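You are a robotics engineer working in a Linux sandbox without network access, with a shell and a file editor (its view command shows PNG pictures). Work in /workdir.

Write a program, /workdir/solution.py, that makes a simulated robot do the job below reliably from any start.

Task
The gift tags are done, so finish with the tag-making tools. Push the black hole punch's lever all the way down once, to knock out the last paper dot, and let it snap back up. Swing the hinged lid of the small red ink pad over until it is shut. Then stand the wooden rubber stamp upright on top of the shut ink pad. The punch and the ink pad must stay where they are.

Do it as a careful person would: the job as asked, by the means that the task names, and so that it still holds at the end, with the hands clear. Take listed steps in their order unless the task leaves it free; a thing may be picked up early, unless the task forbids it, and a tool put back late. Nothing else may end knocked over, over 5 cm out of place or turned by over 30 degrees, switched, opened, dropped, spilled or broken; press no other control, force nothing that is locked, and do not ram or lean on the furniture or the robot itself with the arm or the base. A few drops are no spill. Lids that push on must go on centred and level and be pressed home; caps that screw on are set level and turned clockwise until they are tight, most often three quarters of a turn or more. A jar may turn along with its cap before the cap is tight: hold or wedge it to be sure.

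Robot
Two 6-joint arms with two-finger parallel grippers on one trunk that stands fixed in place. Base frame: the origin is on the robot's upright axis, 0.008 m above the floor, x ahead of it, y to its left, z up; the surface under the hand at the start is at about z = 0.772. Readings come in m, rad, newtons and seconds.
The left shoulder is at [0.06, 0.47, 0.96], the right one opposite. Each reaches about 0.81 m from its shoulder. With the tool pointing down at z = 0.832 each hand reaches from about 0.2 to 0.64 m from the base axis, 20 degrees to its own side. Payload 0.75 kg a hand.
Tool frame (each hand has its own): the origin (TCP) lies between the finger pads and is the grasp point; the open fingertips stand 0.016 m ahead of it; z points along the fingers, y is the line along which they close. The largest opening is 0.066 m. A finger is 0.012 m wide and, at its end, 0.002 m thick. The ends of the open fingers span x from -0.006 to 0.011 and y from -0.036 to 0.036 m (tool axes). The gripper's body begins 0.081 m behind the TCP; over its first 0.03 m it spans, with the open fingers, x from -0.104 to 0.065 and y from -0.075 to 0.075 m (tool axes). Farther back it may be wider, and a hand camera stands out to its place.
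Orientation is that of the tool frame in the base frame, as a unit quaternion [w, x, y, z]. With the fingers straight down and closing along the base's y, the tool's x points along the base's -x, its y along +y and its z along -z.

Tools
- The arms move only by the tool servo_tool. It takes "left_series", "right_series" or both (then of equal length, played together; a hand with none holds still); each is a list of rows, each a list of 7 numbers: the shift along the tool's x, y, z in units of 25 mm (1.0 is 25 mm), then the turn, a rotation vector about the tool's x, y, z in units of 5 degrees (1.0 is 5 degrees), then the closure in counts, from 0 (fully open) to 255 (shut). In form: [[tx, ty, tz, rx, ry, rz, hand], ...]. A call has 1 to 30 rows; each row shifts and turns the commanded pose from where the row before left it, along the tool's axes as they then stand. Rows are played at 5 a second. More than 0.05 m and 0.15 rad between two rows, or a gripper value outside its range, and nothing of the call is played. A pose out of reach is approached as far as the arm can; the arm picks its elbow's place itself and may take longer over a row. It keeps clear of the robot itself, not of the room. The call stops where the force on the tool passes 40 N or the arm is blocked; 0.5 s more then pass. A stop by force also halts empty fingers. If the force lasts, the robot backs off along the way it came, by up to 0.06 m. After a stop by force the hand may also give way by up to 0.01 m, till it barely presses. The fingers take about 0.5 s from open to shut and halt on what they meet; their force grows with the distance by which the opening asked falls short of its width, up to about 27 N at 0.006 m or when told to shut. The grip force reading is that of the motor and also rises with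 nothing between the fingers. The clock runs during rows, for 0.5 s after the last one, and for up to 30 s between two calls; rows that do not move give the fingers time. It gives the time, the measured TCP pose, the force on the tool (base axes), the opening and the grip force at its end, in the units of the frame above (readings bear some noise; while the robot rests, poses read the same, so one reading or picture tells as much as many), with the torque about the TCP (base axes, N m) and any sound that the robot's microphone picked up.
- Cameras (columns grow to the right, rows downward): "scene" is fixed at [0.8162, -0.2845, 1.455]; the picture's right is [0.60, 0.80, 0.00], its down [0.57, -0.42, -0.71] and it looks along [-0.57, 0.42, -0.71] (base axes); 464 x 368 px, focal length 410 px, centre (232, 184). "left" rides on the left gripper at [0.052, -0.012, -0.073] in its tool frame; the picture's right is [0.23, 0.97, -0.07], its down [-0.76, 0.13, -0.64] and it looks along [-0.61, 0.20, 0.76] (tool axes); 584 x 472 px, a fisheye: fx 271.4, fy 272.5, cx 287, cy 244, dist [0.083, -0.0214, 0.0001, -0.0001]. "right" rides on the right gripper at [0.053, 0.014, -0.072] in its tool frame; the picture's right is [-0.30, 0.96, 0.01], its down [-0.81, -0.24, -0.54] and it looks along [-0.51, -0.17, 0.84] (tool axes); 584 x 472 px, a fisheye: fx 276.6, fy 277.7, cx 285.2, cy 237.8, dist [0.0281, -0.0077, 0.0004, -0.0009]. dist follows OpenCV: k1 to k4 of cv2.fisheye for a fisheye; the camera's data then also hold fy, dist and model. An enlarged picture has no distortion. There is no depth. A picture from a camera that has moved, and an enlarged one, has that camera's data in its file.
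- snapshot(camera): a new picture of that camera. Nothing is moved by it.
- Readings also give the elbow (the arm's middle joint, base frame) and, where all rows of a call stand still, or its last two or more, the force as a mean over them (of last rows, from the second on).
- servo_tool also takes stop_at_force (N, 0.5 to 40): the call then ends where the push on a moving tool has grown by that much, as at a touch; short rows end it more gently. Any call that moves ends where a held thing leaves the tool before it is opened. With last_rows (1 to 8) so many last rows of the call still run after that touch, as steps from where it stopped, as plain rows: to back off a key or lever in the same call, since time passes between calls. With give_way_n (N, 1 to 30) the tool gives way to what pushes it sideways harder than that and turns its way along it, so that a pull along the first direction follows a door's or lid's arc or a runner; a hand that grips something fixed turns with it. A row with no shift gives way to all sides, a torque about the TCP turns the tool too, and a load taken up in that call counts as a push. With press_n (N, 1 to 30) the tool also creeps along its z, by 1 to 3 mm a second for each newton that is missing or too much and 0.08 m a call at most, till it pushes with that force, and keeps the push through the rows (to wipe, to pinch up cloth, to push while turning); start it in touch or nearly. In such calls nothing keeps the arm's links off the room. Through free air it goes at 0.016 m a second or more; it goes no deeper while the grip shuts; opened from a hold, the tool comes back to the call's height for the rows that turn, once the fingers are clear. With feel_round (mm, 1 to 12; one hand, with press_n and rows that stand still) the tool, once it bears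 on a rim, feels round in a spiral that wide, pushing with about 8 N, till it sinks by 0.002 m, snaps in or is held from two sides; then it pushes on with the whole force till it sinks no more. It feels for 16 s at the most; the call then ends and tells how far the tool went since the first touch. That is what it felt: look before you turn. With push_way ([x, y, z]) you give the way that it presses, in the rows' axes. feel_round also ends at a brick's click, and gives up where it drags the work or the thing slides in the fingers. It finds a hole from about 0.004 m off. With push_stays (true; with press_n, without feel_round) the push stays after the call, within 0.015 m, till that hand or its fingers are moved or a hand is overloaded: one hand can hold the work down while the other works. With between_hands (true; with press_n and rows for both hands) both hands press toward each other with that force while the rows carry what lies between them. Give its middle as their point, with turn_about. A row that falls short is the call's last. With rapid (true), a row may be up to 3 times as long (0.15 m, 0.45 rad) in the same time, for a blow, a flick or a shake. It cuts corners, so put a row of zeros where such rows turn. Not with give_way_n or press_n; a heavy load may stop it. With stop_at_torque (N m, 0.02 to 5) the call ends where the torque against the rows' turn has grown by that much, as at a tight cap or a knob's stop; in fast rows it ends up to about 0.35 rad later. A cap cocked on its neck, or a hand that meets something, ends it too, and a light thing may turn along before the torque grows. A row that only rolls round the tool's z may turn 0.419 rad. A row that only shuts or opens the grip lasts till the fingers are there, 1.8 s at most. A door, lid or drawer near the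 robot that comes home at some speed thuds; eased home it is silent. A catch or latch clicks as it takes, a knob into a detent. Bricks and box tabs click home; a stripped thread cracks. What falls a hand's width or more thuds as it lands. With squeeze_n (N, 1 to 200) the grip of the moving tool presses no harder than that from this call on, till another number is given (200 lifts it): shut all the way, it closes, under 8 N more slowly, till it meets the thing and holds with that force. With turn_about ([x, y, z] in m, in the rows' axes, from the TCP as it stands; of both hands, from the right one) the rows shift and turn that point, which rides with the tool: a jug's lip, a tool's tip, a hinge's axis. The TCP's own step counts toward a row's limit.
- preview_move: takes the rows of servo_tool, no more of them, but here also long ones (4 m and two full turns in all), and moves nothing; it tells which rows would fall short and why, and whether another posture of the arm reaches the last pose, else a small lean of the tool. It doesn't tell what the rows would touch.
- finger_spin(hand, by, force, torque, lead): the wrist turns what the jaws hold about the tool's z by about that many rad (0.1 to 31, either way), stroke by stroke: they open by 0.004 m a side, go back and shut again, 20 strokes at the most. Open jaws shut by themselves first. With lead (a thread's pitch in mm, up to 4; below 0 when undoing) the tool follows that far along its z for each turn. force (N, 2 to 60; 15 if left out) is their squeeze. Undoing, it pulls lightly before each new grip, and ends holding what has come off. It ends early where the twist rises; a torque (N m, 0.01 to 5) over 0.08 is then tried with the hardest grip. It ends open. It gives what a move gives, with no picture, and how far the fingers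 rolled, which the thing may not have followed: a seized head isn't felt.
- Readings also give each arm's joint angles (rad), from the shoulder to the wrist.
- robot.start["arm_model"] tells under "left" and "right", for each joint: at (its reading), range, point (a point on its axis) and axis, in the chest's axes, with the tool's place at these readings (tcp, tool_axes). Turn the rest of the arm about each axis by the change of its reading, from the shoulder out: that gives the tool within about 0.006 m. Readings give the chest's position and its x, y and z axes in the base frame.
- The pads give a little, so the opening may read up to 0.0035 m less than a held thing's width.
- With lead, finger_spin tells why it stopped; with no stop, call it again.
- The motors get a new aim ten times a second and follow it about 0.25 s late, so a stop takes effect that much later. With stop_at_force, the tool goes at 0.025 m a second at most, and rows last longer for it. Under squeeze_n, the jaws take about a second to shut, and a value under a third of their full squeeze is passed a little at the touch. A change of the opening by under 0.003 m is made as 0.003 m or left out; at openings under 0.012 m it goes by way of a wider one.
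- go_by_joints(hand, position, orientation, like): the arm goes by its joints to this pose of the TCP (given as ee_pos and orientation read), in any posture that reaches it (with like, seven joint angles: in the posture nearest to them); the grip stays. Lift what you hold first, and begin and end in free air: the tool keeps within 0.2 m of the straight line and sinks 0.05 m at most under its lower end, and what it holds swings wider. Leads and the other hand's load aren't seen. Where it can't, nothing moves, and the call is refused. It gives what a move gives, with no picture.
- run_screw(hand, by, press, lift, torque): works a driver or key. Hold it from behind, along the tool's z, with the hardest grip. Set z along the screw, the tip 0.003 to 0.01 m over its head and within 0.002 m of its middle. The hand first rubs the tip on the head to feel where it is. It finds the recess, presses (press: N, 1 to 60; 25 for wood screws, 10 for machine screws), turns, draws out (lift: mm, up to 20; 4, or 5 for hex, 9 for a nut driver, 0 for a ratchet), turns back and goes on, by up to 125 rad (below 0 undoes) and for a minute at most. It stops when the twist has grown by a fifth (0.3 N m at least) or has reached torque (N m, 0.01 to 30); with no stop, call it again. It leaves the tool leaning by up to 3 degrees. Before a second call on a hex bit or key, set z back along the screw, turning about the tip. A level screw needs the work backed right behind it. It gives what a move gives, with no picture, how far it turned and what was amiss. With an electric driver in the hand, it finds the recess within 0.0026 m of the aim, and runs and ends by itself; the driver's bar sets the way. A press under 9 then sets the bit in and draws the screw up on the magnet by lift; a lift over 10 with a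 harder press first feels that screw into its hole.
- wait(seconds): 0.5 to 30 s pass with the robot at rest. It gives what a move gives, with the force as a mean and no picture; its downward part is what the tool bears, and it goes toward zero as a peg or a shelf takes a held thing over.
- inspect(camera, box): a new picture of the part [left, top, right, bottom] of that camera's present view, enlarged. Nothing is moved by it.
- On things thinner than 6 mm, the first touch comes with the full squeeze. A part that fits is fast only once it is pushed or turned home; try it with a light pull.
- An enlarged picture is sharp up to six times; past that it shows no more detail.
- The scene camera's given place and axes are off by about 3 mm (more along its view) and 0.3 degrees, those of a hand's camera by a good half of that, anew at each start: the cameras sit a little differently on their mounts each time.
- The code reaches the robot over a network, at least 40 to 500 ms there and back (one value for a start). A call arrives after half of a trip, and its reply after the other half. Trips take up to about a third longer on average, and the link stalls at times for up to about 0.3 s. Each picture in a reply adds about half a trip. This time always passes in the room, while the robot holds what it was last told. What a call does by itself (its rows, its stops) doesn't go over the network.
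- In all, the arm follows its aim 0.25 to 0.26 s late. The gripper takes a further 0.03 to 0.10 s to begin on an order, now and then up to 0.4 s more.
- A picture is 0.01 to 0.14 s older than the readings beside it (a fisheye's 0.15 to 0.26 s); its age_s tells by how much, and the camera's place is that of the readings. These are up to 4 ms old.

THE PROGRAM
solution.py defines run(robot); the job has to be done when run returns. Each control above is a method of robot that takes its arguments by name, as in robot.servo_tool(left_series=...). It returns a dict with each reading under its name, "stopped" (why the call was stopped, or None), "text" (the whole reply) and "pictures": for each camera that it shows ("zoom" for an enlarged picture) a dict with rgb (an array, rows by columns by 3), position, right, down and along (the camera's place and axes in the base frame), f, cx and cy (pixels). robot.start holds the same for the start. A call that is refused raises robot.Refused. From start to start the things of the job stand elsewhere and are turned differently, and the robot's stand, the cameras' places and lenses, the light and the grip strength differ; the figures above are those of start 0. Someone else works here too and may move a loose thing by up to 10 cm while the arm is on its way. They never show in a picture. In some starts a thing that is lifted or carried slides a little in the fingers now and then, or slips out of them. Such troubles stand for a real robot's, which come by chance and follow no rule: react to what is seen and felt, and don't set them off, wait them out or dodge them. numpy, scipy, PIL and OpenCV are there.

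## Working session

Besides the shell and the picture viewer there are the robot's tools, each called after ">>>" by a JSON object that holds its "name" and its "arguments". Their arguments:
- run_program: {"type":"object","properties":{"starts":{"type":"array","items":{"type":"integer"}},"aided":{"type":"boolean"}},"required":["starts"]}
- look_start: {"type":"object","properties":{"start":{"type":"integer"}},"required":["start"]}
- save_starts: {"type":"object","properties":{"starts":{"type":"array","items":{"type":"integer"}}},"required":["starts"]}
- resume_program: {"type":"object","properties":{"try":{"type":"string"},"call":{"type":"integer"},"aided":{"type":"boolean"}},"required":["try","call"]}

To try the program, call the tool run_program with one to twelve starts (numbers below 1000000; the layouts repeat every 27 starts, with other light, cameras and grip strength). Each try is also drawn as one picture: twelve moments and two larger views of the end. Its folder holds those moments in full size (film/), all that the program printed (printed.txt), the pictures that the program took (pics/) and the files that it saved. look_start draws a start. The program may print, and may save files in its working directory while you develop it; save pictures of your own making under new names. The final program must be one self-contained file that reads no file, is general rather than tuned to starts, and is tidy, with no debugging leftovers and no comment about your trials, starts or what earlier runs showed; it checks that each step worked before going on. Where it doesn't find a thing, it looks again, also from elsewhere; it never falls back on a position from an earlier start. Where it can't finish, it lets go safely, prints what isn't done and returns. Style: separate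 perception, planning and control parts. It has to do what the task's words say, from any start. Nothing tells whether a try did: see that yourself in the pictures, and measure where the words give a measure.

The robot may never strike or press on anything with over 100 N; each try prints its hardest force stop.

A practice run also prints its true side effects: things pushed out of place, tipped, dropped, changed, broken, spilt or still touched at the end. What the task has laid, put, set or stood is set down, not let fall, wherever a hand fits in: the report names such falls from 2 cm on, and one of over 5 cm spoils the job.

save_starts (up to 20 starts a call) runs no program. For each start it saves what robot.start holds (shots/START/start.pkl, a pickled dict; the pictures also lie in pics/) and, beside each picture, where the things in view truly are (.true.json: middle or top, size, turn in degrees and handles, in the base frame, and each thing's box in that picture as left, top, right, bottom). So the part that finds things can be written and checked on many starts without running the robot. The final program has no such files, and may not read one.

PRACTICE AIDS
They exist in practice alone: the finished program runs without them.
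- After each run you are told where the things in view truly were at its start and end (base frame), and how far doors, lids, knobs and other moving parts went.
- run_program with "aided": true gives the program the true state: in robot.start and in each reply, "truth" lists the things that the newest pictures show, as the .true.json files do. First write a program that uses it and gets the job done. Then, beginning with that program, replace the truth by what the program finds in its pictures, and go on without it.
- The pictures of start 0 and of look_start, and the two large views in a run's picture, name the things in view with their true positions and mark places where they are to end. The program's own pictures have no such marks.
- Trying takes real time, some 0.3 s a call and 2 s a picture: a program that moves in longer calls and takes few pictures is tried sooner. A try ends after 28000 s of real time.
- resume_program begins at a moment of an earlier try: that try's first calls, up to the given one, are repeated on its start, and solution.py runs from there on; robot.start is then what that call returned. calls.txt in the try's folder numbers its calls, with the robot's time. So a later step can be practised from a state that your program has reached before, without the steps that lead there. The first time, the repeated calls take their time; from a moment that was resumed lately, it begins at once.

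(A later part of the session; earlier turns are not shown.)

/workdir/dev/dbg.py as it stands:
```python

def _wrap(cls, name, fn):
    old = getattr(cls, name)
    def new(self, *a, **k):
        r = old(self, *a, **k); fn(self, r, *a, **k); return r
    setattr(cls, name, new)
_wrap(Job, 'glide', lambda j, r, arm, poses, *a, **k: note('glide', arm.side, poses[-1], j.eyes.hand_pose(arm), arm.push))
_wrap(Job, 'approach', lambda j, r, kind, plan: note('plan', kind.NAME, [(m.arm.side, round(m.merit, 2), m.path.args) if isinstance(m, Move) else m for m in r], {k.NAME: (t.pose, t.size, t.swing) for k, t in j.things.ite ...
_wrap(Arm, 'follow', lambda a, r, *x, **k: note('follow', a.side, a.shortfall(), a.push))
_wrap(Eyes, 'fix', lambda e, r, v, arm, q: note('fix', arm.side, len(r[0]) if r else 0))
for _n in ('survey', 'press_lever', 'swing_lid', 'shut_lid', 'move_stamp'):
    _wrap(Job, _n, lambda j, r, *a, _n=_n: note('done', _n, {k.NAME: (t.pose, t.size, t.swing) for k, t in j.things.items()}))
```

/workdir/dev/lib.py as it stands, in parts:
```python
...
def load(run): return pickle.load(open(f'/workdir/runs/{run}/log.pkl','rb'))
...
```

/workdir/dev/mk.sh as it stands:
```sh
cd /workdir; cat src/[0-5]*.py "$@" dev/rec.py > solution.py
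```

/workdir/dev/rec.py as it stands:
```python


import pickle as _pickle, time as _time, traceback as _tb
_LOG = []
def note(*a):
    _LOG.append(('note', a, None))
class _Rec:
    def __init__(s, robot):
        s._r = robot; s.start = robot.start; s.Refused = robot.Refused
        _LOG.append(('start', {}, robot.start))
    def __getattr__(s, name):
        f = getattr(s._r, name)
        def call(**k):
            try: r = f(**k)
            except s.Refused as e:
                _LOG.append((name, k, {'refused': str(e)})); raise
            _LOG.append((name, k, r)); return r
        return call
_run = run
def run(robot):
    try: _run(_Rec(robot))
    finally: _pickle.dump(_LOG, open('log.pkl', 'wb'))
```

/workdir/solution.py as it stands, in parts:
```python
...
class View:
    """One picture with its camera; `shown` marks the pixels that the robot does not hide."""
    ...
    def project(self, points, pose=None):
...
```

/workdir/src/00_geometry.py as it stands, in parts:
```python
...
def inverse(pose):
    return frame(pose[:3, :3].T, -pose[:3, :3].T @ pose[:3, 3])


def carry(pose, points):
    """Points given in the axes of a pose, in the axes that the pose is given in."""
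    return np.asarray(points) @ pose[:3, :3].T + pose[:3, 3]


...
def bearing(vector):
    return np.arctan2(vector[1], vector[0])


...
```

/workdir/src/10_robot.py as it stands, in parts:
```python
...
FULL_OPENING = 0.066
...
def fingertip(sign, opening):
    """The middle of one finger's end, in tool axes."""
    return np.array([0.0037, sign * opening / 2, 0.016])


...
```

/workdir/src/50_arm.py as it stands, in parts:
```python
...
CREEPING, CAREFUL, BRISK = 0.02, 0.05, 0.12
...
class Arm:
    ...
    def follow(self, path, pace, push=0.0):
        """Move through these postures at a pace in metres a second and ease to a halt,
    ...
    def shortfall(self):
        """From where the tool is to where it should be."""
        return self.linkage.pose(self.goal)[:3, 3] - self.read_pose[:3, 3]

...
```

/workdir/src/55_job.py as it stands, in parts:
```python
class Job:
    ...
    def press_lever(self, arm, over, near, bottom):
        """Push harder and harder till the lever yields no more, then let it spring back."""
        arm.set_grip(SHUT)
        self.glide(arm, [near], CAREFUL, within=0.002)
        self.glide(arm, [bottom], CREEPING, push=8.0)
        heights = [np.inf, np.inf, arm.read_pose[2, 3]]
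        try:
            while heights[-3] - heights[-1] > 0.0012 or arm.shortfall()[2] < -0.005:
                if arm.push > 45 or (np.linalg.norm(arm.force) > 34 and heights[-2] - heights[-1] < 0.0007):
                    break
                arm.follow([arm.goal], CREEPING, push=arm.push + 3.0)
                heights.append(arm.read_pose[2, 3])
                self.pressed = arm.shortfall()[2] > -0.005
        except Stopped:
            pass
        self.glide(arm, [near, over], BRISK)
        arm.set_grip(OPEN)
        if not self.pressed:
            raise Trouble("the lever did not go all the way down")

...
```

```bash
cd /workdir && python dev/tl.py 012_start0 27 38 | cut -c1-110; python dev/tl.py 012_start1 27 | cut -c1-110
```

```text
27 inspect scene   fix 262
28 inspect scene
== plan hole punch [('left', np.float64(-0.0))]
29 t65 l n3 z913.2 F[-13   8  -1] w0 
30 t68 l n9 z861.7 F[ 2 -2  6] w0    short [ 0.1  -0.1   0.01] push 0
31 t71 l n13 z842.2 F[-4  2 19] w0    short [ 1.61  1.54 -6.28] push 8
32 t72 l n4 z841.0 F[-3  2 22] w0    short [ 1.81  1.44 -5.08] push 11
33 t74 l n4 z840.2 F[-7  4 21] w0    short [ 2.01  1.84 -4.28] push 14
34 t76 l n4 z838.6 F[-13   9  20] w0    short [ 2.51  1.94 -2.68] push 17
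35 t77 l n4 z838.2 F[-4  2 25] w0    short [ 2.51  2.04 -2.28] push 20
36 t79 l n4 z837.2 F[-10   6  24] w0    short [ 2.61  2.04 -1.28] push 23
37 t80 l n4 z836.7 F[-4  1 28] w0    short [ 2.61  2.14 -0.78] push 26
38 t82 l n4 z836.3 F[-4  1 29] w0    short [ 2.61  2.14 -0.38] push 29
   fix 345
27 inspect scene
== plan hole punch [('left', np.float64(-0.0))]
28 t72 l n3 z927.8 F[-9  7  0] w0 
29 t74 l n9 z877.1 F[ 4 -1  6] w0    short [ 0.79  0.77 -1.21] push 0
30 t78 l n13 z855.5 F[-2  0 20] w0    short [ 1.79  2.12 -6.55] push 8
31 t80 l n4 z854.7 F[-10   8  18] w0    short [ 1.99  2.22 -5.75] push 11
32 t81 l n4 z853.7 F[-2  1 22] w0    short [ 2.09  2.62 -4.75] push 14
33 t83 l n4 z853.2 F[-3  2 22] w0    short [ 2.19  2.82 -4.25] push 17
34 t85 l n4 z851.6 F[-6  5 21] w0    short [ 2.49  3.12 -2.65] push 20
35 t87 l n4 z850.7 F[ 1 -2 26] w0  heard: thud   short [ 2.69  3.32 -1.75] push 23
36 t88 l n4 z850.1 F[-9  7 24] w0    short [ 2.79  3.52 -1.15] push 26
37 t90 l n4 z850.0 F[-14  10  26] w0    short [ 2.69  3.52 -1.05] push 29
38 t93 l n8 z927.3 F[ 1 -1 -8] w0    short [-2.33 -0.83  0.54] push 0
39 t95 l n3 z928.6 F[ 2 -2 -8] w66 
== press_lever
40 snapshot left
41 inspect scene   fix 354
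42 t104 l n19 z894.2 F[0 3 5] w66    short [-0.27 -0.35  1.13] push 0
43 snapshot left
44 inspect scene   fix 330
45 inspect scene
== plan ink pad [('left', np.float64(-0.66)), ('right', np.float64(-1.68))]
46 t108 r n3 z1037.6 F[9 7 4] w0 
47 t115 r n27 z864.7 F[-14  -4   3] w0    short [-1.24  0.9   0.66] push 0
48 snapshot right   fix 148
49 t118 r n9 z823.3 F[-10  -7   5] w0    short [ 1.06 -0.14 -1.13] push 0
50 t120 r n4 z822.6 F[3 0 4] w0    short [-0.04 -0.74 -0.43] push 0
51 t122 r n6 z815.4 F[-10  -5   7] w0    short [ 0.86 -0.69 -1.27] push 0
52 t125 r n8 z814.9 F[-2 -1 18] w0    short [-2.14 -2.19 -0.77] push 19
53 t127 r n4 z814.8 F[-1 -1 21] w0    short [-2.44 -2.29 -0.67] push 22
54 t128 r n4 z814.7 F[-3 -2 23] w0    short [-2.64 -2.29 -0.57] push 25
55 t130 r n4 z814.5 F[-6 -4 25] w0    short [-3.84 -2.29 -0.37] push 28
56 t134 l n12 z833.1 F[ 2 -1  4] w66    short [-1.16 -0.56 -0.06] push 0
57 t135 l n4 z832.4 F[-10  10   6] w66    short [-0.56 -0.26  0.64] push 0
58 snapshot left
59 inspect scene   fix 163
60 t139 l n6 z825.2 F[ 3 -1  4] w66    short [ 0.26  0.01 -0.13] push 0
61 t144 l n20 z852.0 F[-9 10  5] w66    short [0.05 0.16 0.16] push 0
62 t146 r n6 z815.3 F[1 1 4] w0    short [-3.84 -3.29 -1.17] push 0
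63 t151 r n17 z815.3 F[-12  -4   7] w0    short [-0.82  0.09 -1.2 ] push 0
64 t153 r n6 z815.0 F[-3  0 12] w0    short [-3.22  0.19 -0.9 ] push 10
65 t159 l n26 z867.3 F[-16  19   2] w66    short [-0.79  0.78 -0.58] push 0
66 t161 r n4 z815.2 F[4 2 3] w0    short [-3.42 -0.01 -1.1 ] push 0
67 t164 r n10 z855.2 F[12  5 -9] w0    short [ 0.54 -0.15 -0.13] push 0
68 t171 r n28 z1038.4 F[9 7 4] w0    short [-0.5 -0.1  1.6] push 0
69 t173 r n3 z1038.3 F[-2 -2 -2] w66 
70 t178 l n17 z836.5 F[-14  17   5] w66    short [-0.19  0.78  0.33] push 0
71 t180 l n4 z837.2 F[-4  6  5] w66    short [-0.71  1.59 -1.87] push 0
72 t183 l n11 z909.8 F[ 0  0 -9] w66    short [-1.25  1.84 -2.64] push 0
== swing_lid
73 snapshot left
74 inspect scene   fix 234
== shut_lid
75 t191 l n24 z1039.3 F[ 8 -9  3] w66    short [-1.9  0.8  0.7] push 0
76 t195 r n17 z909.7 F[-10 -16  -1] w66    short [-0.85 -1.67  1.56] push 0
77 snapshot right
78 inspect scene   fix 396
79 inspect scene
== plan rubber stamp [('right', np.float64(-0.09))]
80 t202 r n12 z845.6 F[2 2 6] w66    short [ 1.27 -1.4   0.01] push 0
81 t204 r n4 z845.7 F[-5 -7  2] w66    short [-0.33  0.2  -0.09] push 0
82 t206 r n3 z844.6 F[ -9 -14   1] w25 
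83 t213 r n30 z876.6 F[-10 -12   0] w25 
84 t220 r n30 z875.6 F[-15 -14  -1] w24 
85 t227 r n30 z874.8 F[0 1 2] w24 
86 t228 r n1 z874.8 F[0 0 3] w24    short [1.96 1.09 2.72] push 0
87 snapshot right
88 inspect scene   fix 337
89 t233 r n10 z865.0 F[-17 -15   0] w24    short [1.09 0.41 3.51] push 0
90 t235 r n4 z865.3 F[-16 -14  -2] w24    short [1.49 0.71 3.21] push 0
91 t236 r n4 z868.3 F[-17 -15  -2] w24    short [1.19 0.61 0.21] push 0
92 t238 r n5 z860.4 F[2 3 5] w24    short [0.69 0.68 1.11] push 0
93 t240 r n4 z858.7 F[-4 -3  6] w24    short [0.49 0.77 0.31] push 0
94 t242 r n4 z858.6 F[ 0 -1  7] w24    short [ 0.09  0.36 -2.09] push 0
95 t244 r n4 z858.8 F[ 2  2 -7] w24    short [ 0.1  0.2 -0.2] push 0
96 t245 r n3 z858.8 F[13 12 -4] w66 
97 t249 r n11 z925.5 F[-20 -17  -4] w66    short [ 1.05  0.14 -0.61] push 0
98 snapshot right
99 inspect scene   fix 490
== move_stamp
100 t258 r n30 z1045.7 F[8 9 6] w66 
101 t261 r n10 z1038.8 F[8 9 6] w66    short [ 1.3 -1.9  1.2] push 0
102 inspect scene
```

```bash
cd /workdir && python - <<'E'
p='src/55_job.py'; s=open(p).read()
old=s[s.index("        heights = [np.inf, np.inf, arm"):s.index("                arm.follow([arm.goal], CREEPING, push=arm.push + 3.0)\n                heights")]
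new='''        heights = [np.inf] * 3 + [arm.read_pose[2, 3]]
        try:
            while heights[-4] - heights[-1] > 0.001 or arm.shortfall()[2] < -0.005:
                if arm.push > 45 or (np.linalg.norm(arm.force) > 35 and heights[-3] - heights[-1] < 0.001):
                    break
'''
s=s.replace(old,new); open(p,'w').write(s)
E
bash dev/mk.sh dev/dbg.py
```

```text
(no output)
```

>>> {"name": "run_program", "arguments": {"starts": [3,4,5,6,7,8,9,10]}}

```text
start 3: the program ran to its end; ended at 545 s after 229 calls; force stops 0; side effects: none; picture: runs/013_start3/film.png
truly, at the start (base frame, m): hole punch lever middle [0.507, 0.183, 0.846], turned to -0.0 degrees (shut 0.0, open 16.0); ink pad lid middle [0.458, 0.105, 0.799], turned to -0.0 degrees (shut 0.0, open 180.0); rubber stamp middle [0.458, -0.244, 0.827], turned -143.0 degrees; red ink pad middle [0.434, 0.054, 0.796], turned -25.0 degrees; fox card middle [0.559, -0.132, 0.789], turned -179.0 degrees; hole punch middle [0.517, 0.18, 0.807], turned -105.0 degrees; paper hat cutout middle [0.621, -0.055, 0.789], turned 144.0 degrees; frosted paper sprig middle [0.649, -0.128, 0.788], turned 40.0 degrees; plywood sledge shape middle [0.665, -0.038, 0.791], turned 64.0 degrees; paper deer cutout middle [0.67, -0.149, 0.789], turned 17.0 degrees; paper poinsettia middle [0.668, -0.035, 0.788], turned 57.0 degrees; paper baubles cutout middle [0.677, -0.074, 0.79], turned -137.0 degrees; foam tape roll middle [0.66, 0.03, 0.793], turned -96.0 degrees; paper poinsettia middle [0.687, -0.021, 0.789], turned -20.0 degrees; paper poinsettia middle [0.699, -0.044, 0.789], turned -7.0 degrees; small paper poinsettia middle [0.707, -0.065, 0.789], turned 82.0 degrees
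truly, at the end (base frame, m): hole punch lever middle [0.507, 0.183, 0.846], turned to -0.0 degrees (shut 0.0, open 16.0); ink pad lid middle [0.469, 0.095, 0.799], turned to -0.0 degrees (shut 0.0, open 180.0); rubber stamp middle [0.458, -0.244, 0.827], turned -143.0 degrees; red ink pad middle [0.437, 0.048, 0.796], turned -34.0 degrees; hole punch middle [0.517, 0.18, 0.807], turned -105.0 degrees; fox card middle [0.559, -0.132, 0.789], turned -179.0 degrees; clear wrapper middle [0.598, -0.454, 0.794], its own corners [[0.564, -0.446, 0.788], [0.569, -0.471, 0.788], [0.63, -0.454, 0.788], [0.628, -0.439, 0.789]], 72% lying open
truly, parts that move: hole punch lever turns from 0 (shut) to 16 (open) degrees: -0 at the start, -0 to 16 on the way, -0 at the end; ink pad lid turns from 0 (shut) to 180 (open) degrees: -0 at the start, -0 to 0.3 on the way, -0 at the end
Trouble: the lid is still open.
Trouble: the lid does not come out of its catch.
Trouble: the lid does not come out of its catch.
Trouble: the lid does not come out of its catch.
Not done: shutting the ink pad; standing the stamp on the ink pad.

start 4: the program ran to its end; ended at 246 s after 98 calls; force stops 0; side effects: none; picture: runs/013_start4/film.png
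truly, at the start (base frame, m): hole punch lever middle [0.435, 0.173, 0.843], turned to -0.0 degrees (shut 0.0, open 16.0); ink pad lid middle [0.414, 0.057, 0.799], turned to -0.0 degrees (shut 0.0, open 180.0); rubber stamp middle [0.414, -0.281, 0.827], turned -38.0 degrees; red ink pad middle [0.386, 0.009, 0.796], turned -30.0 degrees; hole punch middle [0.444, 0.167, 0.806], turned -123.0 degrees; greeting card middle [0.605, 0.181, 0.788], turned -110.0 degrees; fox card middle [0.56, -0.141, 0.789], turned -22.0 degrees; foam tape roll middle [0.607, 0.019, 0.793], turned -93.0 degrees; paper hat cutout middle [0.572, -0.067, 0.789], turned 91.0 degrees
truly, at the end (base frame, m): hole punch lever middle [0.435, 0.173, 0.843], turned to -0.0 degrees (shut 0.0, open 16.0); ink pad lid middle [0.39, 0.011, 0.803], turned to 180.0 degrees (shut 0.0, open 180.0); rubber stamp middle [0.389, 0.012, 0.844], turned -33.0 degrees; red ink pad middle [0.389, 0.01, 0.796], turned -32.0 degrees; hole punch middle [0.444, 0.167, 0.806], turned -123.0 degrees; fox card middle [0.56, -0.141, 0.789], turned -22.0 degrees; clear wrapper middle [0.568, -0.467, 0.793], its own corners [[0.534, -0.461, 0.788], [0.541, -0.486, 0.788], [0.601, -0.466, 0.788], [0.597, -0.451, 0.788]], 72% lying open; greeting card middle [0.605, 0.181, 0.788], turned -110.0 degrees
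truly, parts that move: hole punch lever turns from 0 (shut) to 16 (open) degrees: -0 at the start, -0 to 16 on the way, -0 at the end; ink pad lid turns from 0 (shut) to 180 (open) degrees: -0 at the start, -0 to 180 on the way, 180 at the end
Done: the punch was pressed once, and the stamp stands on the shut ink pad.

start 5: the program ran to its end; ended at 231 s after 104 calls; force stops 0; side effects: none; picture: runs/013_start5/film.png
truly, at the start (base frame, m): hole punch lever middle [0.43, 0.212, 0.831], turned to -0.0 degrees (shut 0.0, open 16.0); ink pad lid middle [0.402, 0.104, 0.786], turned to -0.0 degrees (shut 0.0, open 180.0); rubber stamp middle [0.456, -0.187, 0.814], turned -178.0 degrees; red ink pad middle [0.35, 0.083, 0.783], turned -69.0 degrees; hole punch middle [0.44, 0.216, 0.793], turned -70.0 degrees; fox card middle [0.557, -0.043, 0.776], turned 90.0 degrees; paper hat cutout middle [0.574, -0.003, 0.776], turned 114.0 degrees; frosted paper sprig middle [0.611, -0.07, 0.775], turned 48.0 degrees; paper deer cutout middle [0.635, -0.087, 0.776], turned 26.0 degrees; plywood sledge shape middle [0.615, 0.022, 0.778], turned 72.0 degrees; greeting card middle [0.577, 0.26, 0.775], turned -90.0 degrees; paper baubles cutout middle [0.631, -0.012, 0.777], turned -128.0 degrees; paper poinsettia middle [0.617, 0.025, 0.775], turned 65.0 degrees; foam tape roll middle [0.6, 0.089, 0.78], turned -88.0 degrees; paper snowball cutout middle [0.649, 0.0, 0.776], turned 14.0 degrees; paper poinsettia middle [0.634, 0.041, 0.776], turned -12.0 degrees
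truly, at the end (base frame, m): hole punch lever middle [0.43, 0.212, 0.831], turned to -0.0 degrees (shut 0.0, open 16.0); ink pad lid middle [0.349, 0.084, 0.79], turned to 180.0 degrees (shut 0.0, open 180.0); rubber stamp middle [0.351, 0.084, 0.832], turned -67.0 degrees; red ink pad middle [0.347, 0.083, 0.783], turned -67.0 degrees; hole punch middle [0.44, 0.216, 0.793], turned -70.0 degrees; greeting card middle [0.577, 0.26, 0.775], turned -90.0 degrees; patterned paper sheet middle [0.588, 0.434, 0.776], its own corners [[0.525, 0.501, 0.776], [0.521, 0.371, 0.775], [0.651, 0.367, 0.775], [0.655, 0.497, 0.775]], 100% lying open
truly, parts that move: hole punch lever turns from 0 (shut) to 16 (open) degrees: -0 at the start, -0 to 16 on the way, -0 at the end; ink pad lid turns from 0 (shut) to 180 (open) degrees: -0 at the start, -0 to 180 on the way, 180 at the end
Done: the punch was pressed once, and the stamp stands on the shut ink pad.

start 6: the program ran to its end; ended at 232 s after 106 calls; force stops 0; side effects: none; picture: runs/013_start6/film.png
truly, at the start (base frame, m): hole punch lever middle [0.43, 0.233, 0.844], turned to -0.0 degrees (shut 0.0, open 16.0); ink pad lid middle [0.316, -0.053, 0.8], turned to -0.0 degrees (shut 0.0, open 180.0); rubber stamp middle [0.396, -0.231, 0.828], turned 47.0 degrees; red ink pad middle [0.355, -0.094, 0.797], turned 44.0 degrees; hole punch middle [0.439, 0.236, 0.807], turned -72.0 degrees; paper hat cutout middle [0.57, -0.008, 0.79], turned 135.0 degrees; foam tape roll middle [0.595, 0.084, 0.794], turned -92.0 degrees; plywood sledge shape middle [0.605, 0.016, 0.791], turned 68.0 degrees; paper poinsettia middle [0.608, 0.019, 0.789], turned 61.0 degrees; paper poinsettia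 middle [0.625, 0.034, 0.79], turned -16.0 degrees; paper baubles cutout middle [0.619, -0.019, 0.79], turned -132.0 degrees; frosted paper sprig middle [0.595, -0.075, 0.789], turned 44.0 degrees; paper poinsettia middle [0.639, 0.012, 0.79], turned -3.0 degrees; paper snowball cutout middle [0.638, -0.008, 0.789], turned 10.0 degrees; greeting card middle [0.594, 0.252, 0.789], turned -82.0 degrees; small paper poinsettia middle [0.648, -0.008, 0.79], turned 86.0 degrees
truly, at the end (base frame, m): hole punch lever middle [0.43, 0.233, 0.844], turned to -0.0 degrees (shut 0.0, open 16.0); ink pad lid middle [0.353, -0.094, 0.804], turned to 180.0 degrees (shut 0.0, open 180.0); rubber stamp middle [0.353, -0.094, 0.845], turned -136.0 degrees; red ink pad middle [0.354, -0.095, 0.797], turned 43.0 degrees; hole punch middle [0.439, 0.236, 0.807], turned -72.0 degrees; clear wrapper middle [0.568, -0.404, 0.794], its own corners [[0.534, -0.399, 0.789], [0.541, -0.423, 0.789], [0.601, -0.402, 0.789], [0.597, -0.387, 0.79]], 72% lying open; greeting card middle [0.594, 0.252, 0.789], turned -82.0 degrees
truly, parts that move: hole punch lever turns from 0 (shut) to 16 (open) degrees: -0 at the start, -0 to 16 on the way, -0 at the end; ink pad lid turns from 0 (shut) to 180 (open) degrees: -0 at the start, -0 to 180 on the way, 180 at the end
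Done: the punch was pressed once, and the stamp stands on the shut ink pad.

start 7: the program ran to its end; ended at 406 s after 176 calls; force stops 0; side effects: none; picture: runs/013_start7/film.png
truly, at the start (base frame, m): hole punch lever middle [0.532, 0.161, 0.826], turned to -0.0 degrees (shut 0.0, open 16.0); ink pad lid middle [0.357, -0.046, 0.781], turned to -0.0 degrees (shut 0.0, open 180.0); rubber stamp middle [0.597, -0.197, 0.81], turned -49.0 degrees; red ink pad middle [0.407, -0.072, 0.779], turned 63.0 degrees; fox card middle [0.634, -0.158, 0.771], turned -61.0 degrees; paper hat cutout middle [0.645, -0.093, 0.772], turned 90.0 degrees; hole punch middle [0.536, 0.152, 0.789], turned -155.0 degrees; frosted paper sprig middle [0.676, -0.171, 0.771], turned 40.0 degrees
truly, at the end (base frame, m): hole punch lever middle [0.532, 0.16, 0.826], turned to -0.0 degrees (shut 0.0, open 16.0); ink pad lid middle [0.408, -0.073, 0.786], turned to 180.0 degrees (shut 0.0, open 180.0); rubber stamp middle [0.412, -0.072, 0.827], turned -118.0 degrees; red ink pad middle [0.41, -0.073, 0.779], turned 63.0 degrees; hole punch middle [0.536, 0.152, 0.789], turned -155.0 degrees
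truly, parts that move: hole punch lever turns from 0 (shut) to 16 (open) degrees: -0 at the start, -0 to 16 on the way, -0 at the end; ink pad lid turns from 0 (shut) to 180 (open) degrees: -0 at the start, -0 to 180 on the way, 180 at the end
Trouble: the lid is still open.
Done: the punch was pressed once, and the stamp stands on the shut ink pad.

start 8: the program ran to its end; ended at 214 s after 104 calls; force stops 0; side effects: none; picture: runs/013_start8/film.png
truly, at the start (base frame, m): hole punch lever middle [0.477, 0.149, 0.828], turned to -0.0 degrees (shut 0.0, open 16.0); ink pad lid middle [0.412, -0.032, 0.783], turned to -0.0 degrees (shut 0.0, open 180.0); rubber stamp middle [0.474, -0.156, 0.812], turned -162.0 degrees; red ink pad middle [0.451, 0.008, 0.781], turned 136.0 degrees; hole punch middle [0.486, 0.146, 0.791], turned -108.0 degrees; fox card middle [0.573, -0.203, 0.773], turned -22.0 degrees; paper hat cutout middle [0.601, -0.102, 0.773], turned 157.0 degrees; frosted paper sprig middle [0.626, -0.167, 0.773], turned 42.0 degrees; paper deer cutout middle [0.648, -0.187, 0.774], turned 20.0 degrees; plywood sledge shape middle [0.638, -0.076, 0.775], turned 66.0 degrees; paper baubles cutout middle [0.652, -0.112, 0.774], turned -134.0 degrees; paper poinsettia middle [0.642, -0.073, 0.773], turned 59.0 degrees; foam tape roll middle [0.63, -0.008, 0.777], turned -93.0 degrees; greeting card middle [0.626, 0.166, 0.773], turned -38.0 degrees; paper snowball cutout middle [0.671, -0.101, 0.773], turned 8.0 degrees; paper poinsettia middle [0.659, -0.059, 0.773], turned -18.0 degrees
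truly, at the end (base frame, m): hole punch lever middle [0.477, 0.149, 0.828], turned to -0.0 degrees (shut 0.0, open 16.0); ink pad lid middle [0.452, 0.009, 0.788], turned to 180.0 degrees (shut 0.0, open 180.0); rubber stamp middle [0.445, 0.007, 0.829], turned -43.0 degrees; red ink pad middle [0.453, 0.01, 0.781], turned 137.0 degrees; hole punch middle [0.487, 0.146, 0.791], turned -108.0 degrees; fox card middle [0.573, -0.203, 0.773], turned -22.0 degrees
truly, parts that move: hole punch lever turns from 0 (shut) to 16 (open) degrees: -0 at the start, -0 to 16 on the way, -0 at the end; ink pad lid turns from 0 (shut) to 180 (open) degrees: -0 at the start, -0 to 180 on the way, 180 at the end
Done: the punch was pressed once, and the stamp stands on the shut ink pad.

start 9: the program ran to its end; ended at 224 s after 106 calls; force stops 0; side effects: none; picture: runs/013_start9/film.png
truly, at the start (base frame, m): hole punch lever middle [0.424, 0.156, 0.843], turned to -0.0 degrees (shut 0.0, open 16.0); ink pad lid middle [0.46, 0.021, 0.796], turned to -0.0 degrees (shut 0.0, open 180.0); rubber stamp middle [0.344, -0.276, 0.825], turned 22.0 degrees; red ink pad middle [0.47, -0.035, 0.794], turned 10.0 degrees; fox card middle [0.549, -0.203, 0.786], turned -75.0 degrees; hole punch middle [0.43, 0.148, 0.805], turned -145.0 degrees; paper hat cutout middle [0.566, -0.081, 0.787], turned 47.0 degrees; frosted paper sprig middle [0.605, -0.156, 0.786], turned 45.0 degrees; paper deer cutout middle [0.627, -0.174, 0.787], turned 23.0 degrees; paper baubles cutout middle [0.628, -0.1, 0.787], turned -131.0 degrees; plywood sledge shape middle [0.613, -0.064, 0.788], turned 69.0 degrees; paper poinsettia middle [0.616, -0.061, 0.786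], turned 62.0 degrees; foam tape roll middle [0.602, 0.003, 0.79], turned -91.0 degrees; paper poinsettia middle [0.633, -0.046, 0.786], turned -15.0 degrees; small paper poinsettia middle [0.656, -0.088, 0.787], turned 87.0 degrees; paper poinsettia middle [0.647, -0.068, 0.786], turned -2.0 degrees
truly, at the end (base frame, m): hole punch lever middle [0.424, 0.156, 0.843], turned to -0.0 degrees (shut 0.0, open 16.0); ink pad lid middle [0.473, -0.031, 0.801], turned to 180.0 degrees (shut 0.0, open 180.0); rubber stamp middle [0.475, -0.03, 0.842], turned -171.0 degrees; red ink pad middle [0.473, -0.032, 0.794], turned 9.0 degrees; hole punch middle [0.43, 0.148, 0.805], turned -145.0 degrees; fox card middle [0.549, -0.203, 0.786], turned -75.0 degrees; patterned paper sheet middle [0.606, 0.348, 0.786], its own corners [[0.547, 0.418, 0.786], [0.536, 0.289, 0.786], [0.666, 0.278, 0.786], [0.677, 0.408, 0.786]], 100% lying open; greeting card middle [0.59, 0.167, 0.786], turned -91.0 degrees
truly, parts that move: hole punch lever turns from 0 (shut) to 16 (open) degrees: -0 at the start, -0 to 16 on the way, -0 at the end; ink pad lid turns from 0 (shut) to 180 (open) degrees: -0 at the start, -0 to 180 on the way, 180 at the end
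Done: the punch was pressed once, and the stamp stands on the shut ink pad.

start 10: the program ran to its end; ended at 203 s after 99 calls; force stops 0; side effects: none; picture: runs/013_start10/film.png
truly, at the start (base frame, m): hole punch lever middle [0.404, 0.245, 0.836], turned to -0.0 degrees (shut 0.0, open 16.0); ink pad lid middle [0.339, 0.155, 0.792], turned to -0.0 degrees (shut 0.0, open 180.0); rubber stamp middle [0.315, -0.158, 0.82], turned -63.0 degrees; red ink pad middle [0.387, 0.125, 0.789], turned 58.0 degrees; hole punch middle [0.41, 0.253, 0.799], turned -38.0 degrees; fox card middle [0.54, -0.024, 0.782], turned -24.0 degrees; paper hat cutout middle [0.553, 0.017, 0.782], turned 77.0 degrees; greeting card middle [0.559, 0.267, 0.782], turned -90.0 degrees; plywood sledge shape middle [0.586, 0.037, 0.784], turned 71.0 degrees; frosted paper sprig middle [0.581, -0.054, 0.782], turned 46.0 degrees; paper poinsettia middle [0.589, 0.04, 0.782], turned 64.0 degrees; foam tape roll middle [0.573, 0.104, 0.786], turned -89.0 degrees; paper baubles cutout middle [0.603, 0.003, 0.783], turned -130.0 degrees; patterned paper sheet middle [0.568, 0.45, 0.782], its own corners [[0.506, 0.518, 0.782], [0.5, 0.388, 0.782], [0.629, 0.381, 0.782], [0.636, 0.511, 0.782]], 100% lying open; paper deer cutout middle [0.604, -0.072, 0.782], turned 24.0 degrees; paper poinsettia middle [0.606, 0.056, 0.782], turned -14.0 degrees
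truly, at the end (base frame, m): hole punch lever middle [0.404, 0.245, 0.836], turned to -0.0 degrees (shut 0.0, open 16.0); ink pad lid middle [0.386, 0.126, 0.797], turned to 180.0 degrees (shut 0.0, open 180.0); rubber stamp middle [0.382, 0.126, 0.838], turned -124.0 degrees; red ink pad middle [0.387, 0.126, 0.789], turned 59.0 degrees; hole punch middle [0.41, 0.253, 0.799], turned -38.0 degrees; greeting card middle [0.559, 0.267, 0.782], turned -90.0 degrees; clear wrapper middle [0.57, -0.384, 0.787], its own corners [[0.536, -0.38, 0.782], [0.544, -0.404, 0.782], [0.602, -0.38, 0.782], [0.598, -0.366, 0.782]], 72% lying open; patterned paper sheet middle [0.568, 0.45, 0.782], its own corners [[0.506, 0.518, 0.782], [0.5, 0.388, 0.782], [0.629, 0.381, 0.782], [0.636, 0.511, 0.782]], 100% lying open
truly, parts that move: hole punch lever turns from 0 (shut) to 16 (open) degrees: -0 at the start, -0 to 16 on the way, -0 at the end; ink pad lid turns from 0 (shut) to 180 (open) degrees: -0 at the start, -0 to 180 on the way, 180 at the end
Done: the punch was pressed once, and the stamp stands on the shut ink pad.
```

```bash
cd /workdir && python dev/tl.py 013_start3 40 130 | cut -c1-100 | grep -v "inspect\|snapshot" | awk '/plan ink/{p=1} p' | head -62
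```

```text
== plan ink pad [('left', np.float64(-1.67)), ('right', np.float64(-1.48))]
47 t100 r n3 z1039.5 F[9 8 5] w0 
48 t106 r n23 z872.9 F[-10 -11   6] w0    short [ 1.85 -0.46  1.99] push 0
50 t109 r n9 z831.3 F[-12 -14   6] w0    short [1.58 0.4  1.37] push 0
51 t110 r n4 z831.4 F[-12 -11   7] w0    short [-0.12  0.5   1.27] push 0
52 t112 r n6 z825.7 F[-6 -8  7] w0    short [-0.96 -0.13 -1.13] push 0
53 t115 r n8 z825.2 F[-6 -6 19] w0    short [-2.26 -1.23 -0.63] push 19
54 t116 r n4 z825.1 F[-2 -1 19] w0    short [-2.46 -1.33 -0.53] push 22
55 t118 r n4 z824.8 F[-9 -9 22] w0    short [-2.96 -1.73 -0.23] push 25
56 t120 r n4 z824.9 F[-3 -3 23] w0    short [-3.06 -2.13 -0.33] push 28
57 t123 l n14 z838.3 F[ 2 -1  5] w66    short [ 2.24 -0.01  0.05] push 0
58 t125 l n4 z838.6 F[-8  8  6] w66    short [-0.66 -0.31 -0.25] push 0
61 t128 l n7 z831.2 F[-6  7  7] w66    short [-0.37  0.18 -0.73] push 0
62 t133 l n20 z856.7 F[ 0  0 -7] w66    short [ 1.03 -1.23  2.4 ] push 0
63 t135 r n6 z825.6 F[ 0 -1  3] w0    short [-4.16 -1.53 -1.03] push 0
64 t140 r n21 z825.4 F[-10 -11   7] w0    short [-0.08 -0.86 -1.29] push 0
65 t142 r n6 z825.0 F[-4 -5 12] w0    short [-1.18 -0.96 -0.89] push 10
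66 t147 l n22 z870.1 F[-7 13  5] w66    short [-0.37 -1.64  1.36] push 0
67 t149 r n4 z826.1 F[-1  0  4] w0    short [-1.78 -1.46 -1.99] push 0
68 t151 r n10 z867.5 F[11 13 -7] w0    short [-0.94  0.   -2.51] push 0
69 t158 r n27 z1040.2 F[10  7  5] w0    short [-0.6  0.6 -0.2] push 0
70 t160 r n3 z1039.7 F[9 8 6] w66 
71 t164 l n15 z846.4 F[-7 13  7] w66    short [-0.26 -1.63  0.78] push 0
72 t165 l n4 z845.3 F[-7 10  6] w66    short [-0.45 -0.96  0.4 ] push 0
73 t167 l n4 z844.5 F[-7 13  6] w66    short [-1.34  0.1  -0.27] push 0
74 t168 l n4 z844.6 F[-4 10  8] w66    short [-1.34  0.47 -1.85] push 0
75 t172 l n15 z913.8 F[ 1  1 -9] w66    short [ 1.17 -1.7   2.07] push 0
== swing_lid
78 t181 l n30 z1037.9 F[ 6 -8  1] w66    short [ 1.8 -0.4  2.1] push 0
79 t185 l n15 z999.4 F[-12  19  -7] w66    short [-0.1 -2.6  0.6] push 0
81 t188 l n12 z957.8 F[-20  16  -4] w66    short [-0.2  0.7  2.2] push 0
83 t192 l n11 z977.6 F[-26  11  -8] w66    short [0.79 0.61 2.4 ] push 0
85 t197 l n20 z1037.5 F[10 -8  7] w66    short [-1.4 -0.1  2.5] push 0
86 t201 r n15 z1000.3 F[-12 -20  -7] w66    short [-0.  -0.8 -0.3] push 0
88 t205 r n12 z958.8 F[-20 -16  -4] w66    short [-0.3  0.4  1.2] push 0
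90 t208 r n11 z979.9 F[-7 -4 -1] w66    short [-1.11 -0.01  0.1 ] push 0
92 t214 r n20 z1038.8 F[9 8 7] w66    short [0.7 0.7 1.2] push 0
== survey
99 t235 l n30 z901.5 F[-9  9  5] w66 
100 t236 l n2 z899.9 F[-8 11  4] w66    short [-0.28  0.54  1.17] push 0
== plan ink pad [('left', np.float64(-1.81)), ('right', np.float64(-1.48))]
104 t240 r n3 z1038.8 F[7 8 5] w0 
105 t245 r n23 z875.4 F[-11 -13   5] w0    short [ 1.04  0.1  -0.08] push 0
107 t249 r n9 z831.7 F[-11 -13   7] w0    short [0.21 0.45 1.  ] push 0
108 t251 r n6 z826.0 F[-10 -11   9] w0    short [-0.54 -1.2  -1.41] push 0
109 t253 r n8 z825.1 F[-8 -7 18] w0    short [-1.64 -2.8  -0.51] push 19
110 t255 r n4 z825.0 F[-6 -6 19] w0    short [-1.64 -2.8  -0.41] push 22
111 t256 r n4 z825.0 F[-5 -4 21] w0    short [-1.94 -3.   -0.41] push 25
112 t258 r n4 z824.9 F[-8 -6 23] w0    short [-1.74 -3.   -0.31] push 28
113 t262 l n16 z839.7 F[-1  2  6] w66    short [-0.   -3.42  1.19] push 0
114 t263 l n4 z839.9 F[-9 10  5] w66    short [ 0.1  -1.02  0.99] push 0
115 t265 l n4 z839.4 F[-8 11  7] w66    short [ 0.1  -1.32  1.49] push 0
116 t266 l n4 z841.9 F[ 0  0 -8] w66    short [-0.3   0.68 -1.01] push 0
117 t268 l n4 z842.9 F[-3  3  5] w66    short [-0.3   1.88 -2.01] push 0
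120 t271 l n6 z833.4 F[2 0 6] w66    short [ 0.48 -0.77 -0.54] push 0
121 t273 l n4 z831.7 F[-7 11  6] w66    short [ 0.58 -0.37  1.16] push 0
122 t274 l n4 z833.7 F[-1  2 -7] w66    short [ 0.38  1.53 -0.84] push 0
123 t276 l n4 z833.3 F[  5  -8 -11] w66    short [ 0.38  0.83 -0.44] push 0
124 t278 l n4 z833.6 F[ 6 -9 -9] w66    short [-0.02  0.83 -0.74] push 0
125 t283 l n21 z834.7 F[ -2   4 -21] w66    short [ 5.94 -7.89 24.67] push 0
126 t288 l n22 z834.0 F[ 11 -10  -9] w66    short [-0.42  0.33 -1.14] push 0
127 t291 l n12 z887.8 F[ 10 -10 -10] w66    short [-0.13  1.23 -0.69] push 0
```

View /workdir/runs/013_start3/film.png

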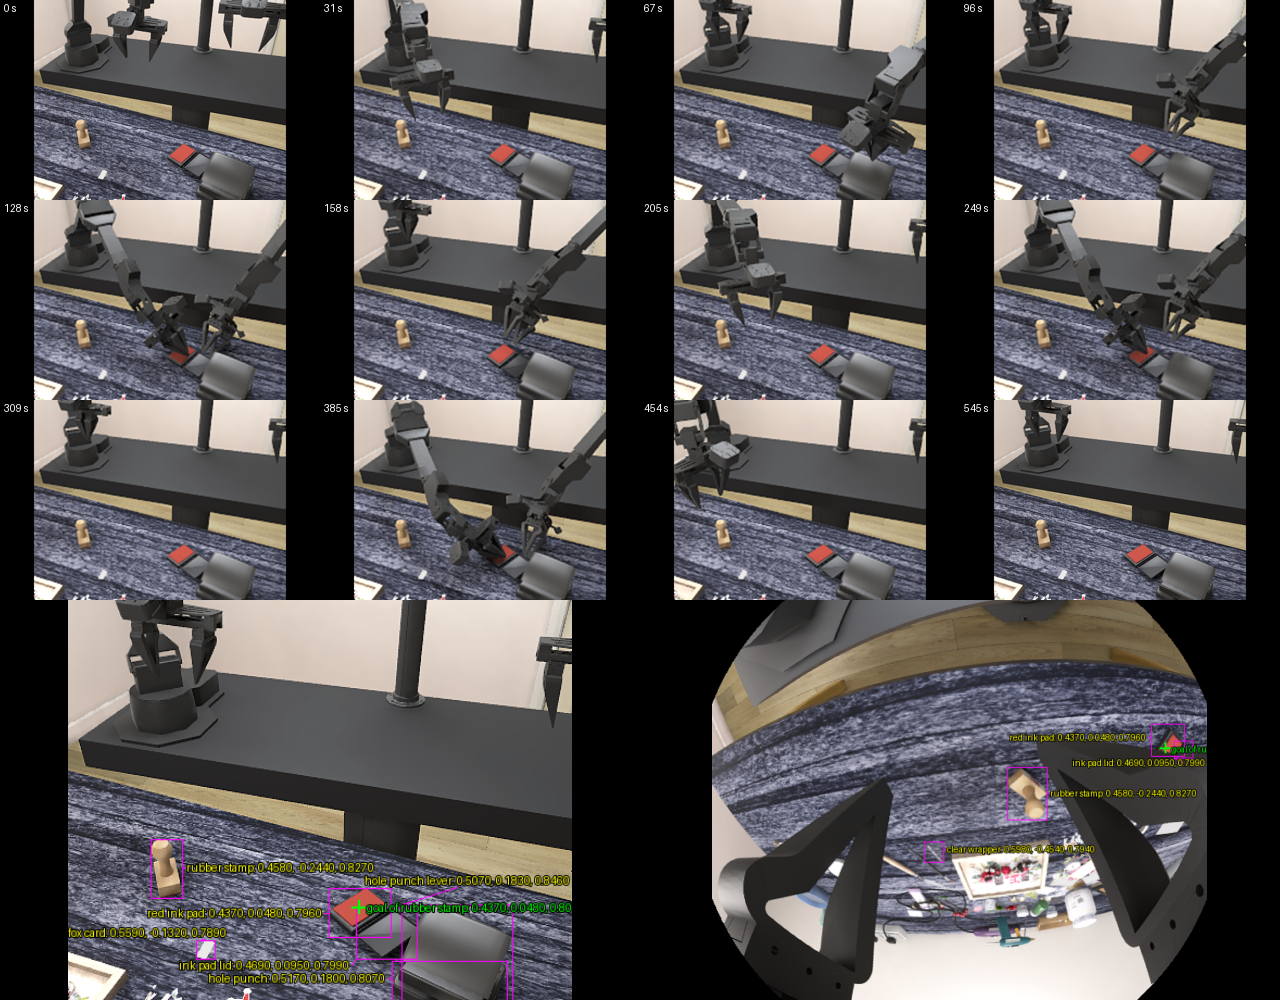

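```bash
cd /workdir && cat > dev/lidan.py <<'E'
import sys; sys.path.insert(0,'/workdir/dev')
from lib import *
def lidan(run):
    L=load(run); on=False; i=-1
    for k,l in enumerate(L):
        if l[0]!='note': i+=1; last=l[2]; continue
        n=l[1]
        if n[0]=='plan':
            on=n[1]=='ink pad'
            if on:
                P=n[3]['ink pad'][0]
                a=n[2][0][2]; print(run,i,'lift',n[2][0][0],a[0]*1000,np.degrees(a[1:4]).round(),a[4],'hold',np.degrees(n[2][1][2]).round() if n[2][1] else None,'rel',n[2][2],'pad',P[:3,3]*1000,np.degrees(bearing(P[:,0])).round(1),'swing %.0f'%np.degrees(n[3]['ink pad'][2])); side=n[2][0][0]; f=a[4]
        if on and n[0]=='glide' and n[1]==side:
            o='left' if side=='right' else 'right'
            tip=lambda pose: carry(inverse(P),carry(pose,fingertip(f,FULL_OPENING)))*1000
            print('   ',i,'goal',tip(n[2]).round(1),'at',tip(n[3]).round(1),'F',np.round(last.get(side+'_mean force',last[side+'_force'])),'holder z',last[o+'_ee_pos'][2],np.round(last[o+'_force']))
        if n[0]=='done' and n[1] in('swing_lid','survey'): on=False
if __name__=='__main__':
    for r in sys.argv[1:]: lidan(r)
E
python dev/lidan.py 013_start3 013_start7
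```

```text
013_start3 46 lift left [-37.  63.   0.] [ 0.  0. 52.] -1 hold [100.  52.   0.] rel 12 pad [435.25  56.   791.01] -25.2 swing 0
    58 goal [-45.  63.  11.] at [-44.2  63.7  11.2] F [-8.  8.  6.] holder z 0.8249 [-2. -3. 24.]
    61 goal [-44.2  62.9   3. ] at [-43.6  62.9   3.7] F [-6.  7.  7.] holder z 0.8249 [-2. -2. 23.]
    62 goal [-23.8  57.3  32.3] at [-25.5  58.1  29.9] F [ 0.  0. -7.] holder z 0.8247 [-3. -4. 23.]
    66 goal [-23.8  16.2  45.4] at [-24.1  18.1  44. ] F [-7. 13.  5.] holder z 0.8249 [-3. -4. 13.]
    71 goal [-24.   -5.4  20.9] at [-24.4  -3.7  20.1] F [-7. 13.  7.] holder z 1.0397 [8. 9. 7.]
    72 goal [-24.   -5.4  19.4] at [-23.9  -4.2  18.9] F [-7. 10.  6.] holder z 1.0397 [9. 8. 6.]
    73 goal [-24.   -5.4  17.9] at [-22.6  -4.8  18.1] F [-7. 13.  6.] holder z 1.0397 [9. 9. 8.]
    74 goal [-24.   -5.4  16.4] at [-22.3  -5.1  18.2] F [-4. 10.  8.] holder z 1.0397 [8. 9. 7.]
    75 goal [-24.   -5.4  90.9] at [-25.8  -4.2  88.7] F [ 1.  1. -9.] holder z 1.0397 [9. 9. 7.]
013_start3 103 lift left [-37.  63.   0.] [ 0.  0. 52.] -1 hold [102.  52.   0.] rel 12 pad [437.5   55.13 791.01] -29.1 swing 4
    117 goal [-45.   63.7  13.1] at [-43.5  62.2  14.9] F [-3.  3.  5.] holder z 0.8249 [-9. -8. 23.]
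    124 goal [-46.6  63.    5.1] at [-46.   62.1   5.8] F [ 6. -9. -9.] holder z 0.825 [-8. -8. 22.]
    125 goal [-26.1  57.2  32.3] at [-37.1  61.8   8.2] F [ -2.   4. -21.] holder z 0.825 [-8. -8. 24.]
    126 goal [-46.6  63.    5.1] at [-46.   62.8   6.2] F [ 11. -10.  -9.] holder z 0.8248 [-7. -7. 24.]
    127 goal [-78.1  62.6  59.7] at [-77.2  61.6  60.2] F [ 10. -10. -10.] holder z 0.8248 [-6. -6. 22.]
013_start3 156 lift left [-37.  63.   0.] [ 0. 15. 52.] -1 hold [125.  52.  90.] rel 12 pad [438.25  54.   791.01] -30.5 swing 1
    166 goal [-45.   63.2  11.5] at [-44.9  62.9  10.8] F [  8. -12.  -9.] holder z 0.8199 [-6. -7. 20.]
    172 goal [-44.4  64.6   3.5] at [-44.   64.5   4.1] F [ 0. -2. -9.] holder z 0.8199 [-6. -6. 20.]
    173 goal [-24.   59.1  32.3] at [-35.5  65.3   8. ] F [ -2.   4. -22.] holder z 0.8201 [-6. -8. 21.]
    174 goal [-44.4  64.6   3.5] at [-43.5  62.5   4.6] F [ 11. -12.  -9.] holder z 0.8201 [-13. -13.  20.]
    175 goal [-74.8  56.4  58.1] at [-74.5  55.8  57.3] F [  9. -12. -10.] holder z 0.8201 [-14. -12.  20.]
013_start3 204 lift left [-37.  63.   0.] [ 0. 15. 52.] -1 hold [126.  52.  90.] rel 12 pad [438.5   51.5  791.01] -31.5 swing 1
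    217 goal [-45.   63.2  11.5] at [-44.5  63.   12.5] F [  8. -12. -10.] holder z 0.8197 [-14. -13.  24.]
    221 goal [-44.1  63.3   3.5] at [-44.4  64.1   2.9] F [ 1. -3.  5.] holder z 0.8197 [-14. -12.  24.]
    222 goal [-23.7  57.7  32.3] at [-35.   64.6   6.5] F [  0.   2. -24.] holder z 0.8198 [-14. -12.  25.]
    223 goal [-44.1  63.3   3.5] at [-44.2  63.6   4. ] F [ 10. -11. -10.] holder z 0.8199 [-11. -11.  24.]
    224 goal [-74.6  55.4  58.1] at [-75.   56.3  58. ] F [ 10. -12.  -9.] holder z 0.8199 [-10. -12.  24.]
013_start7 50 lift left [ 0. 83.  0.] [-90.   0.  52.] -1 hold [65. 52.  0.] rel 12 pad [409.   -78.   767.48] 63.4 swing 0
    66 goal [-0. 91. 11.] at [ 0.  90.7 11.9] F [  4. -16.  -9.] holder z 0.8109 [-13.  -6.  27.]
    72 goal [-0.5 91.1  3. ] at [-0.6 91.2  2.4] F [ 1. -3. -8.] holder z 0.8109 [-12.  -7.  27.]
    73 goal [-0.3 63.1 37.7] at [ 0.3 64.7 35.6] F [ -0.   2. -10.] holder z 0.8107 [-11.  -6.  26.]
    77 goal [ 0.  13.  51.4] at [-1.5 14.2 50.5] F [-8. 19.  6.] holder z 0.8114 [-4. -2. 13.]
    83 goal [  0.2 -12.   21.2] at [ -1.7 -11.4  20.6] F [-8. 21.  5.] holder z 1.0412 [11.  8.  7.]
    84 goal [  0.2 -12.   19.7] at [ -2.  -11.7  19.7] F [-5. 12.  5.] holder z 1.0412 [10.  8.  7.]
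    85 goal [  0.2 -12.   18.2] at [ -1.6 -11.7  18.1] F [-7. 19.  7.] holder z 1.0412 [10.  8.  7.]
    86 goal [  0.2 -12.   16.7] at [ -1.8 -12.4  18.1] F [-5. 11.  7.] holder z 1.0412 [10.  8.  7.]
    87 goal [  0.2 -12.   91.2] at [ -0.3 -11.6  90.5] F [ 1. -3. -8.] holder z 1.0412 [10.  8.  7.]
013_start7 116 lift left [ 0. 83.  0.] [-90.   0.  52.] -1 hold [65. 52.  0.] rel 12 pad [410.5  -78.5  767.48] 63.2 swing 1
    130 goal [ 0.  91.2 12.2] at [-0.4 90.9 11.8] F [-4. 15.  6.] holder z 0.8108 [-12.  -8.  26.]
    134 goal [ 0.1 90.8  4.2] at [-1.1 90.8  4.3] F [-4. 11.  5.] holder z 0.8108 [-12.  -9.  26.]
    135 goal [ 0.1 62.6 37.7] at [ 0.3 63.2 36. ] F [-1. -2. -9.] holder z 0.8106 [-12.  -8.  27.]
    139 goal [ 0.1 12.6 51.4] at [-0.8 12.6 51.7] F [-8. 20.  5.] holder z 0.8115 [-2. -1. 11.]
    145 goal [  0.1 -12.4  21.2] at [ -0.8 -12.6  21.7] F [-8. 19.  7.] holder z 1.0386 [9. 8. 6.]
    146 goal [  0.1 -12.4  19.7] at [ -0.3 -13.3  19.5] F [-8. 19.  6.] holder z 1.0386 [9. 9. 5.]
    147 goal [  0.1 -12.4  18.2] at [ -0.4 -13.9  19.1] F [-7. 19.  7.] holder z 1.0386 [9. 9. 6.]
    148 goal [  0.1 -12.4  16.7] at [ -0.4 -14.3  19.1] F [-6. 13.  7.] holder z 1.0386 [9. 9. 6.]
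    149 goal [  0.1 -12.4  91.2] at [  0.9 -15.5  92.4] F [ 2. -4. -8.] holder z 1.0386 [9. 8. 5.]
```

```bash
cd /workdir && cat > dev/piece.py <<'E'
import sys; sys.path.insert(0,'/workdir/dev')
from lib import *
run,call,n=sys.argv[1],int(sys.argv[2]),int(sys.argv[3])
A=load(run); L=[l for l in A if l[0]!='note']
P=[l[1][3]['ink pad'][0] for l in A if l[0]=='note' and l[1][0]=='plan'][0]
px=View(L[0][2]['pictures']['scene']).project(carry(P,[0,0.045,0.015])); f=L[0][2]['pictures']['scene']['f']
r=0.075*f/np.linalg.norm(P[:3,3]-L[0][2]['pictures']['scene']['position'])
box=[int(v) for v in (*(px-r),*(px+r))]
key=list(L[call][1])[0]
open('/workdir/solution.py','w').write(f'''
import numpy as np
ROWS={L[call][1][key]!r}
def run(robot):
    for i in range(0,len(ROWS),{n}):
        r=robot.servo_tool({key}=ROWS[i:i+{n}])
        z=robot.inspect(camera="scene",box={box}); s=robot.snapshot(camera="{key[:-7]}")
        T={{t['name']:t for t in (z['truth']['things'] if isinstance(z['truth'],dict) else z['truth'])}}
        lid,pad=T.get('ink pad lid',{{}}),T.get('red ink pad',{{}})
        print(i,r['left_ee_pos'],np.round(r['left_force']),r['right_ee_pos'][2],np.round(r['right_force']),lid.get('centre'),[v for k,v in lid.items() if 'turned' in k or k in('angle','at')],pad.get('centre'),pad.get('yaw'))
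'''+open('/workdir/dev/rec.py').read())
E
python dev/piece.py 013_start7 73 2; head -c 600 runs/013_start7/calls.txt; sed -n 72,75p runs/013_start7/calls.txt | cut -c1-150; grep -n "def tr" -A4 dev/x_phys.py
```

```text
1 1.0 s go_by_joints
2 4.1 s servo_tool
3 5.1 s go_by_joints
4 10.0 s servo_tool
5 13.5 s servo_tool
6 13.8 s snapshot
7 17.3 s servo_tool
8 17.6 s snapshot
9 20.9 s servo_tool
10 21.2 s snapshot
11 26.4 s servo_tool
12 29.9 s servo_tool
13 30.2 s snapshot
14 33.7 s servo_tool
15 34.0 s snapshot
16 37.3 s servo_tool
17 37.6 s snapshot
18 42.7 s servo_tool
19 43.1 s inspect
20 43.5 s inspect
21 44.0 s inspect
22 44.4 s inspect
23 44.9 s inspect
24 45.3 s inspect
25 65.3 s servo_tool
26 65.6 s snapshot
27 66.0 s inspect
28 66.9 s inspect
29 69.5 s servo_tool
30 72.1 s servo_tool
31 73.7 s servo_72 152.7 s servo_tool
73 157.3 s servo_tool
74 159.4 s servo_tool
75 163.6 s servo_tool
1:def tr(r,n): 
2-    for t in r.get('truth',[]):
3-        if t['name']==n: return t
4-    return {}
5-def snd(r): return [l for l in r['text'].split('\n') if not l.startswith(('left','right','chest','t:','truth'))]
```

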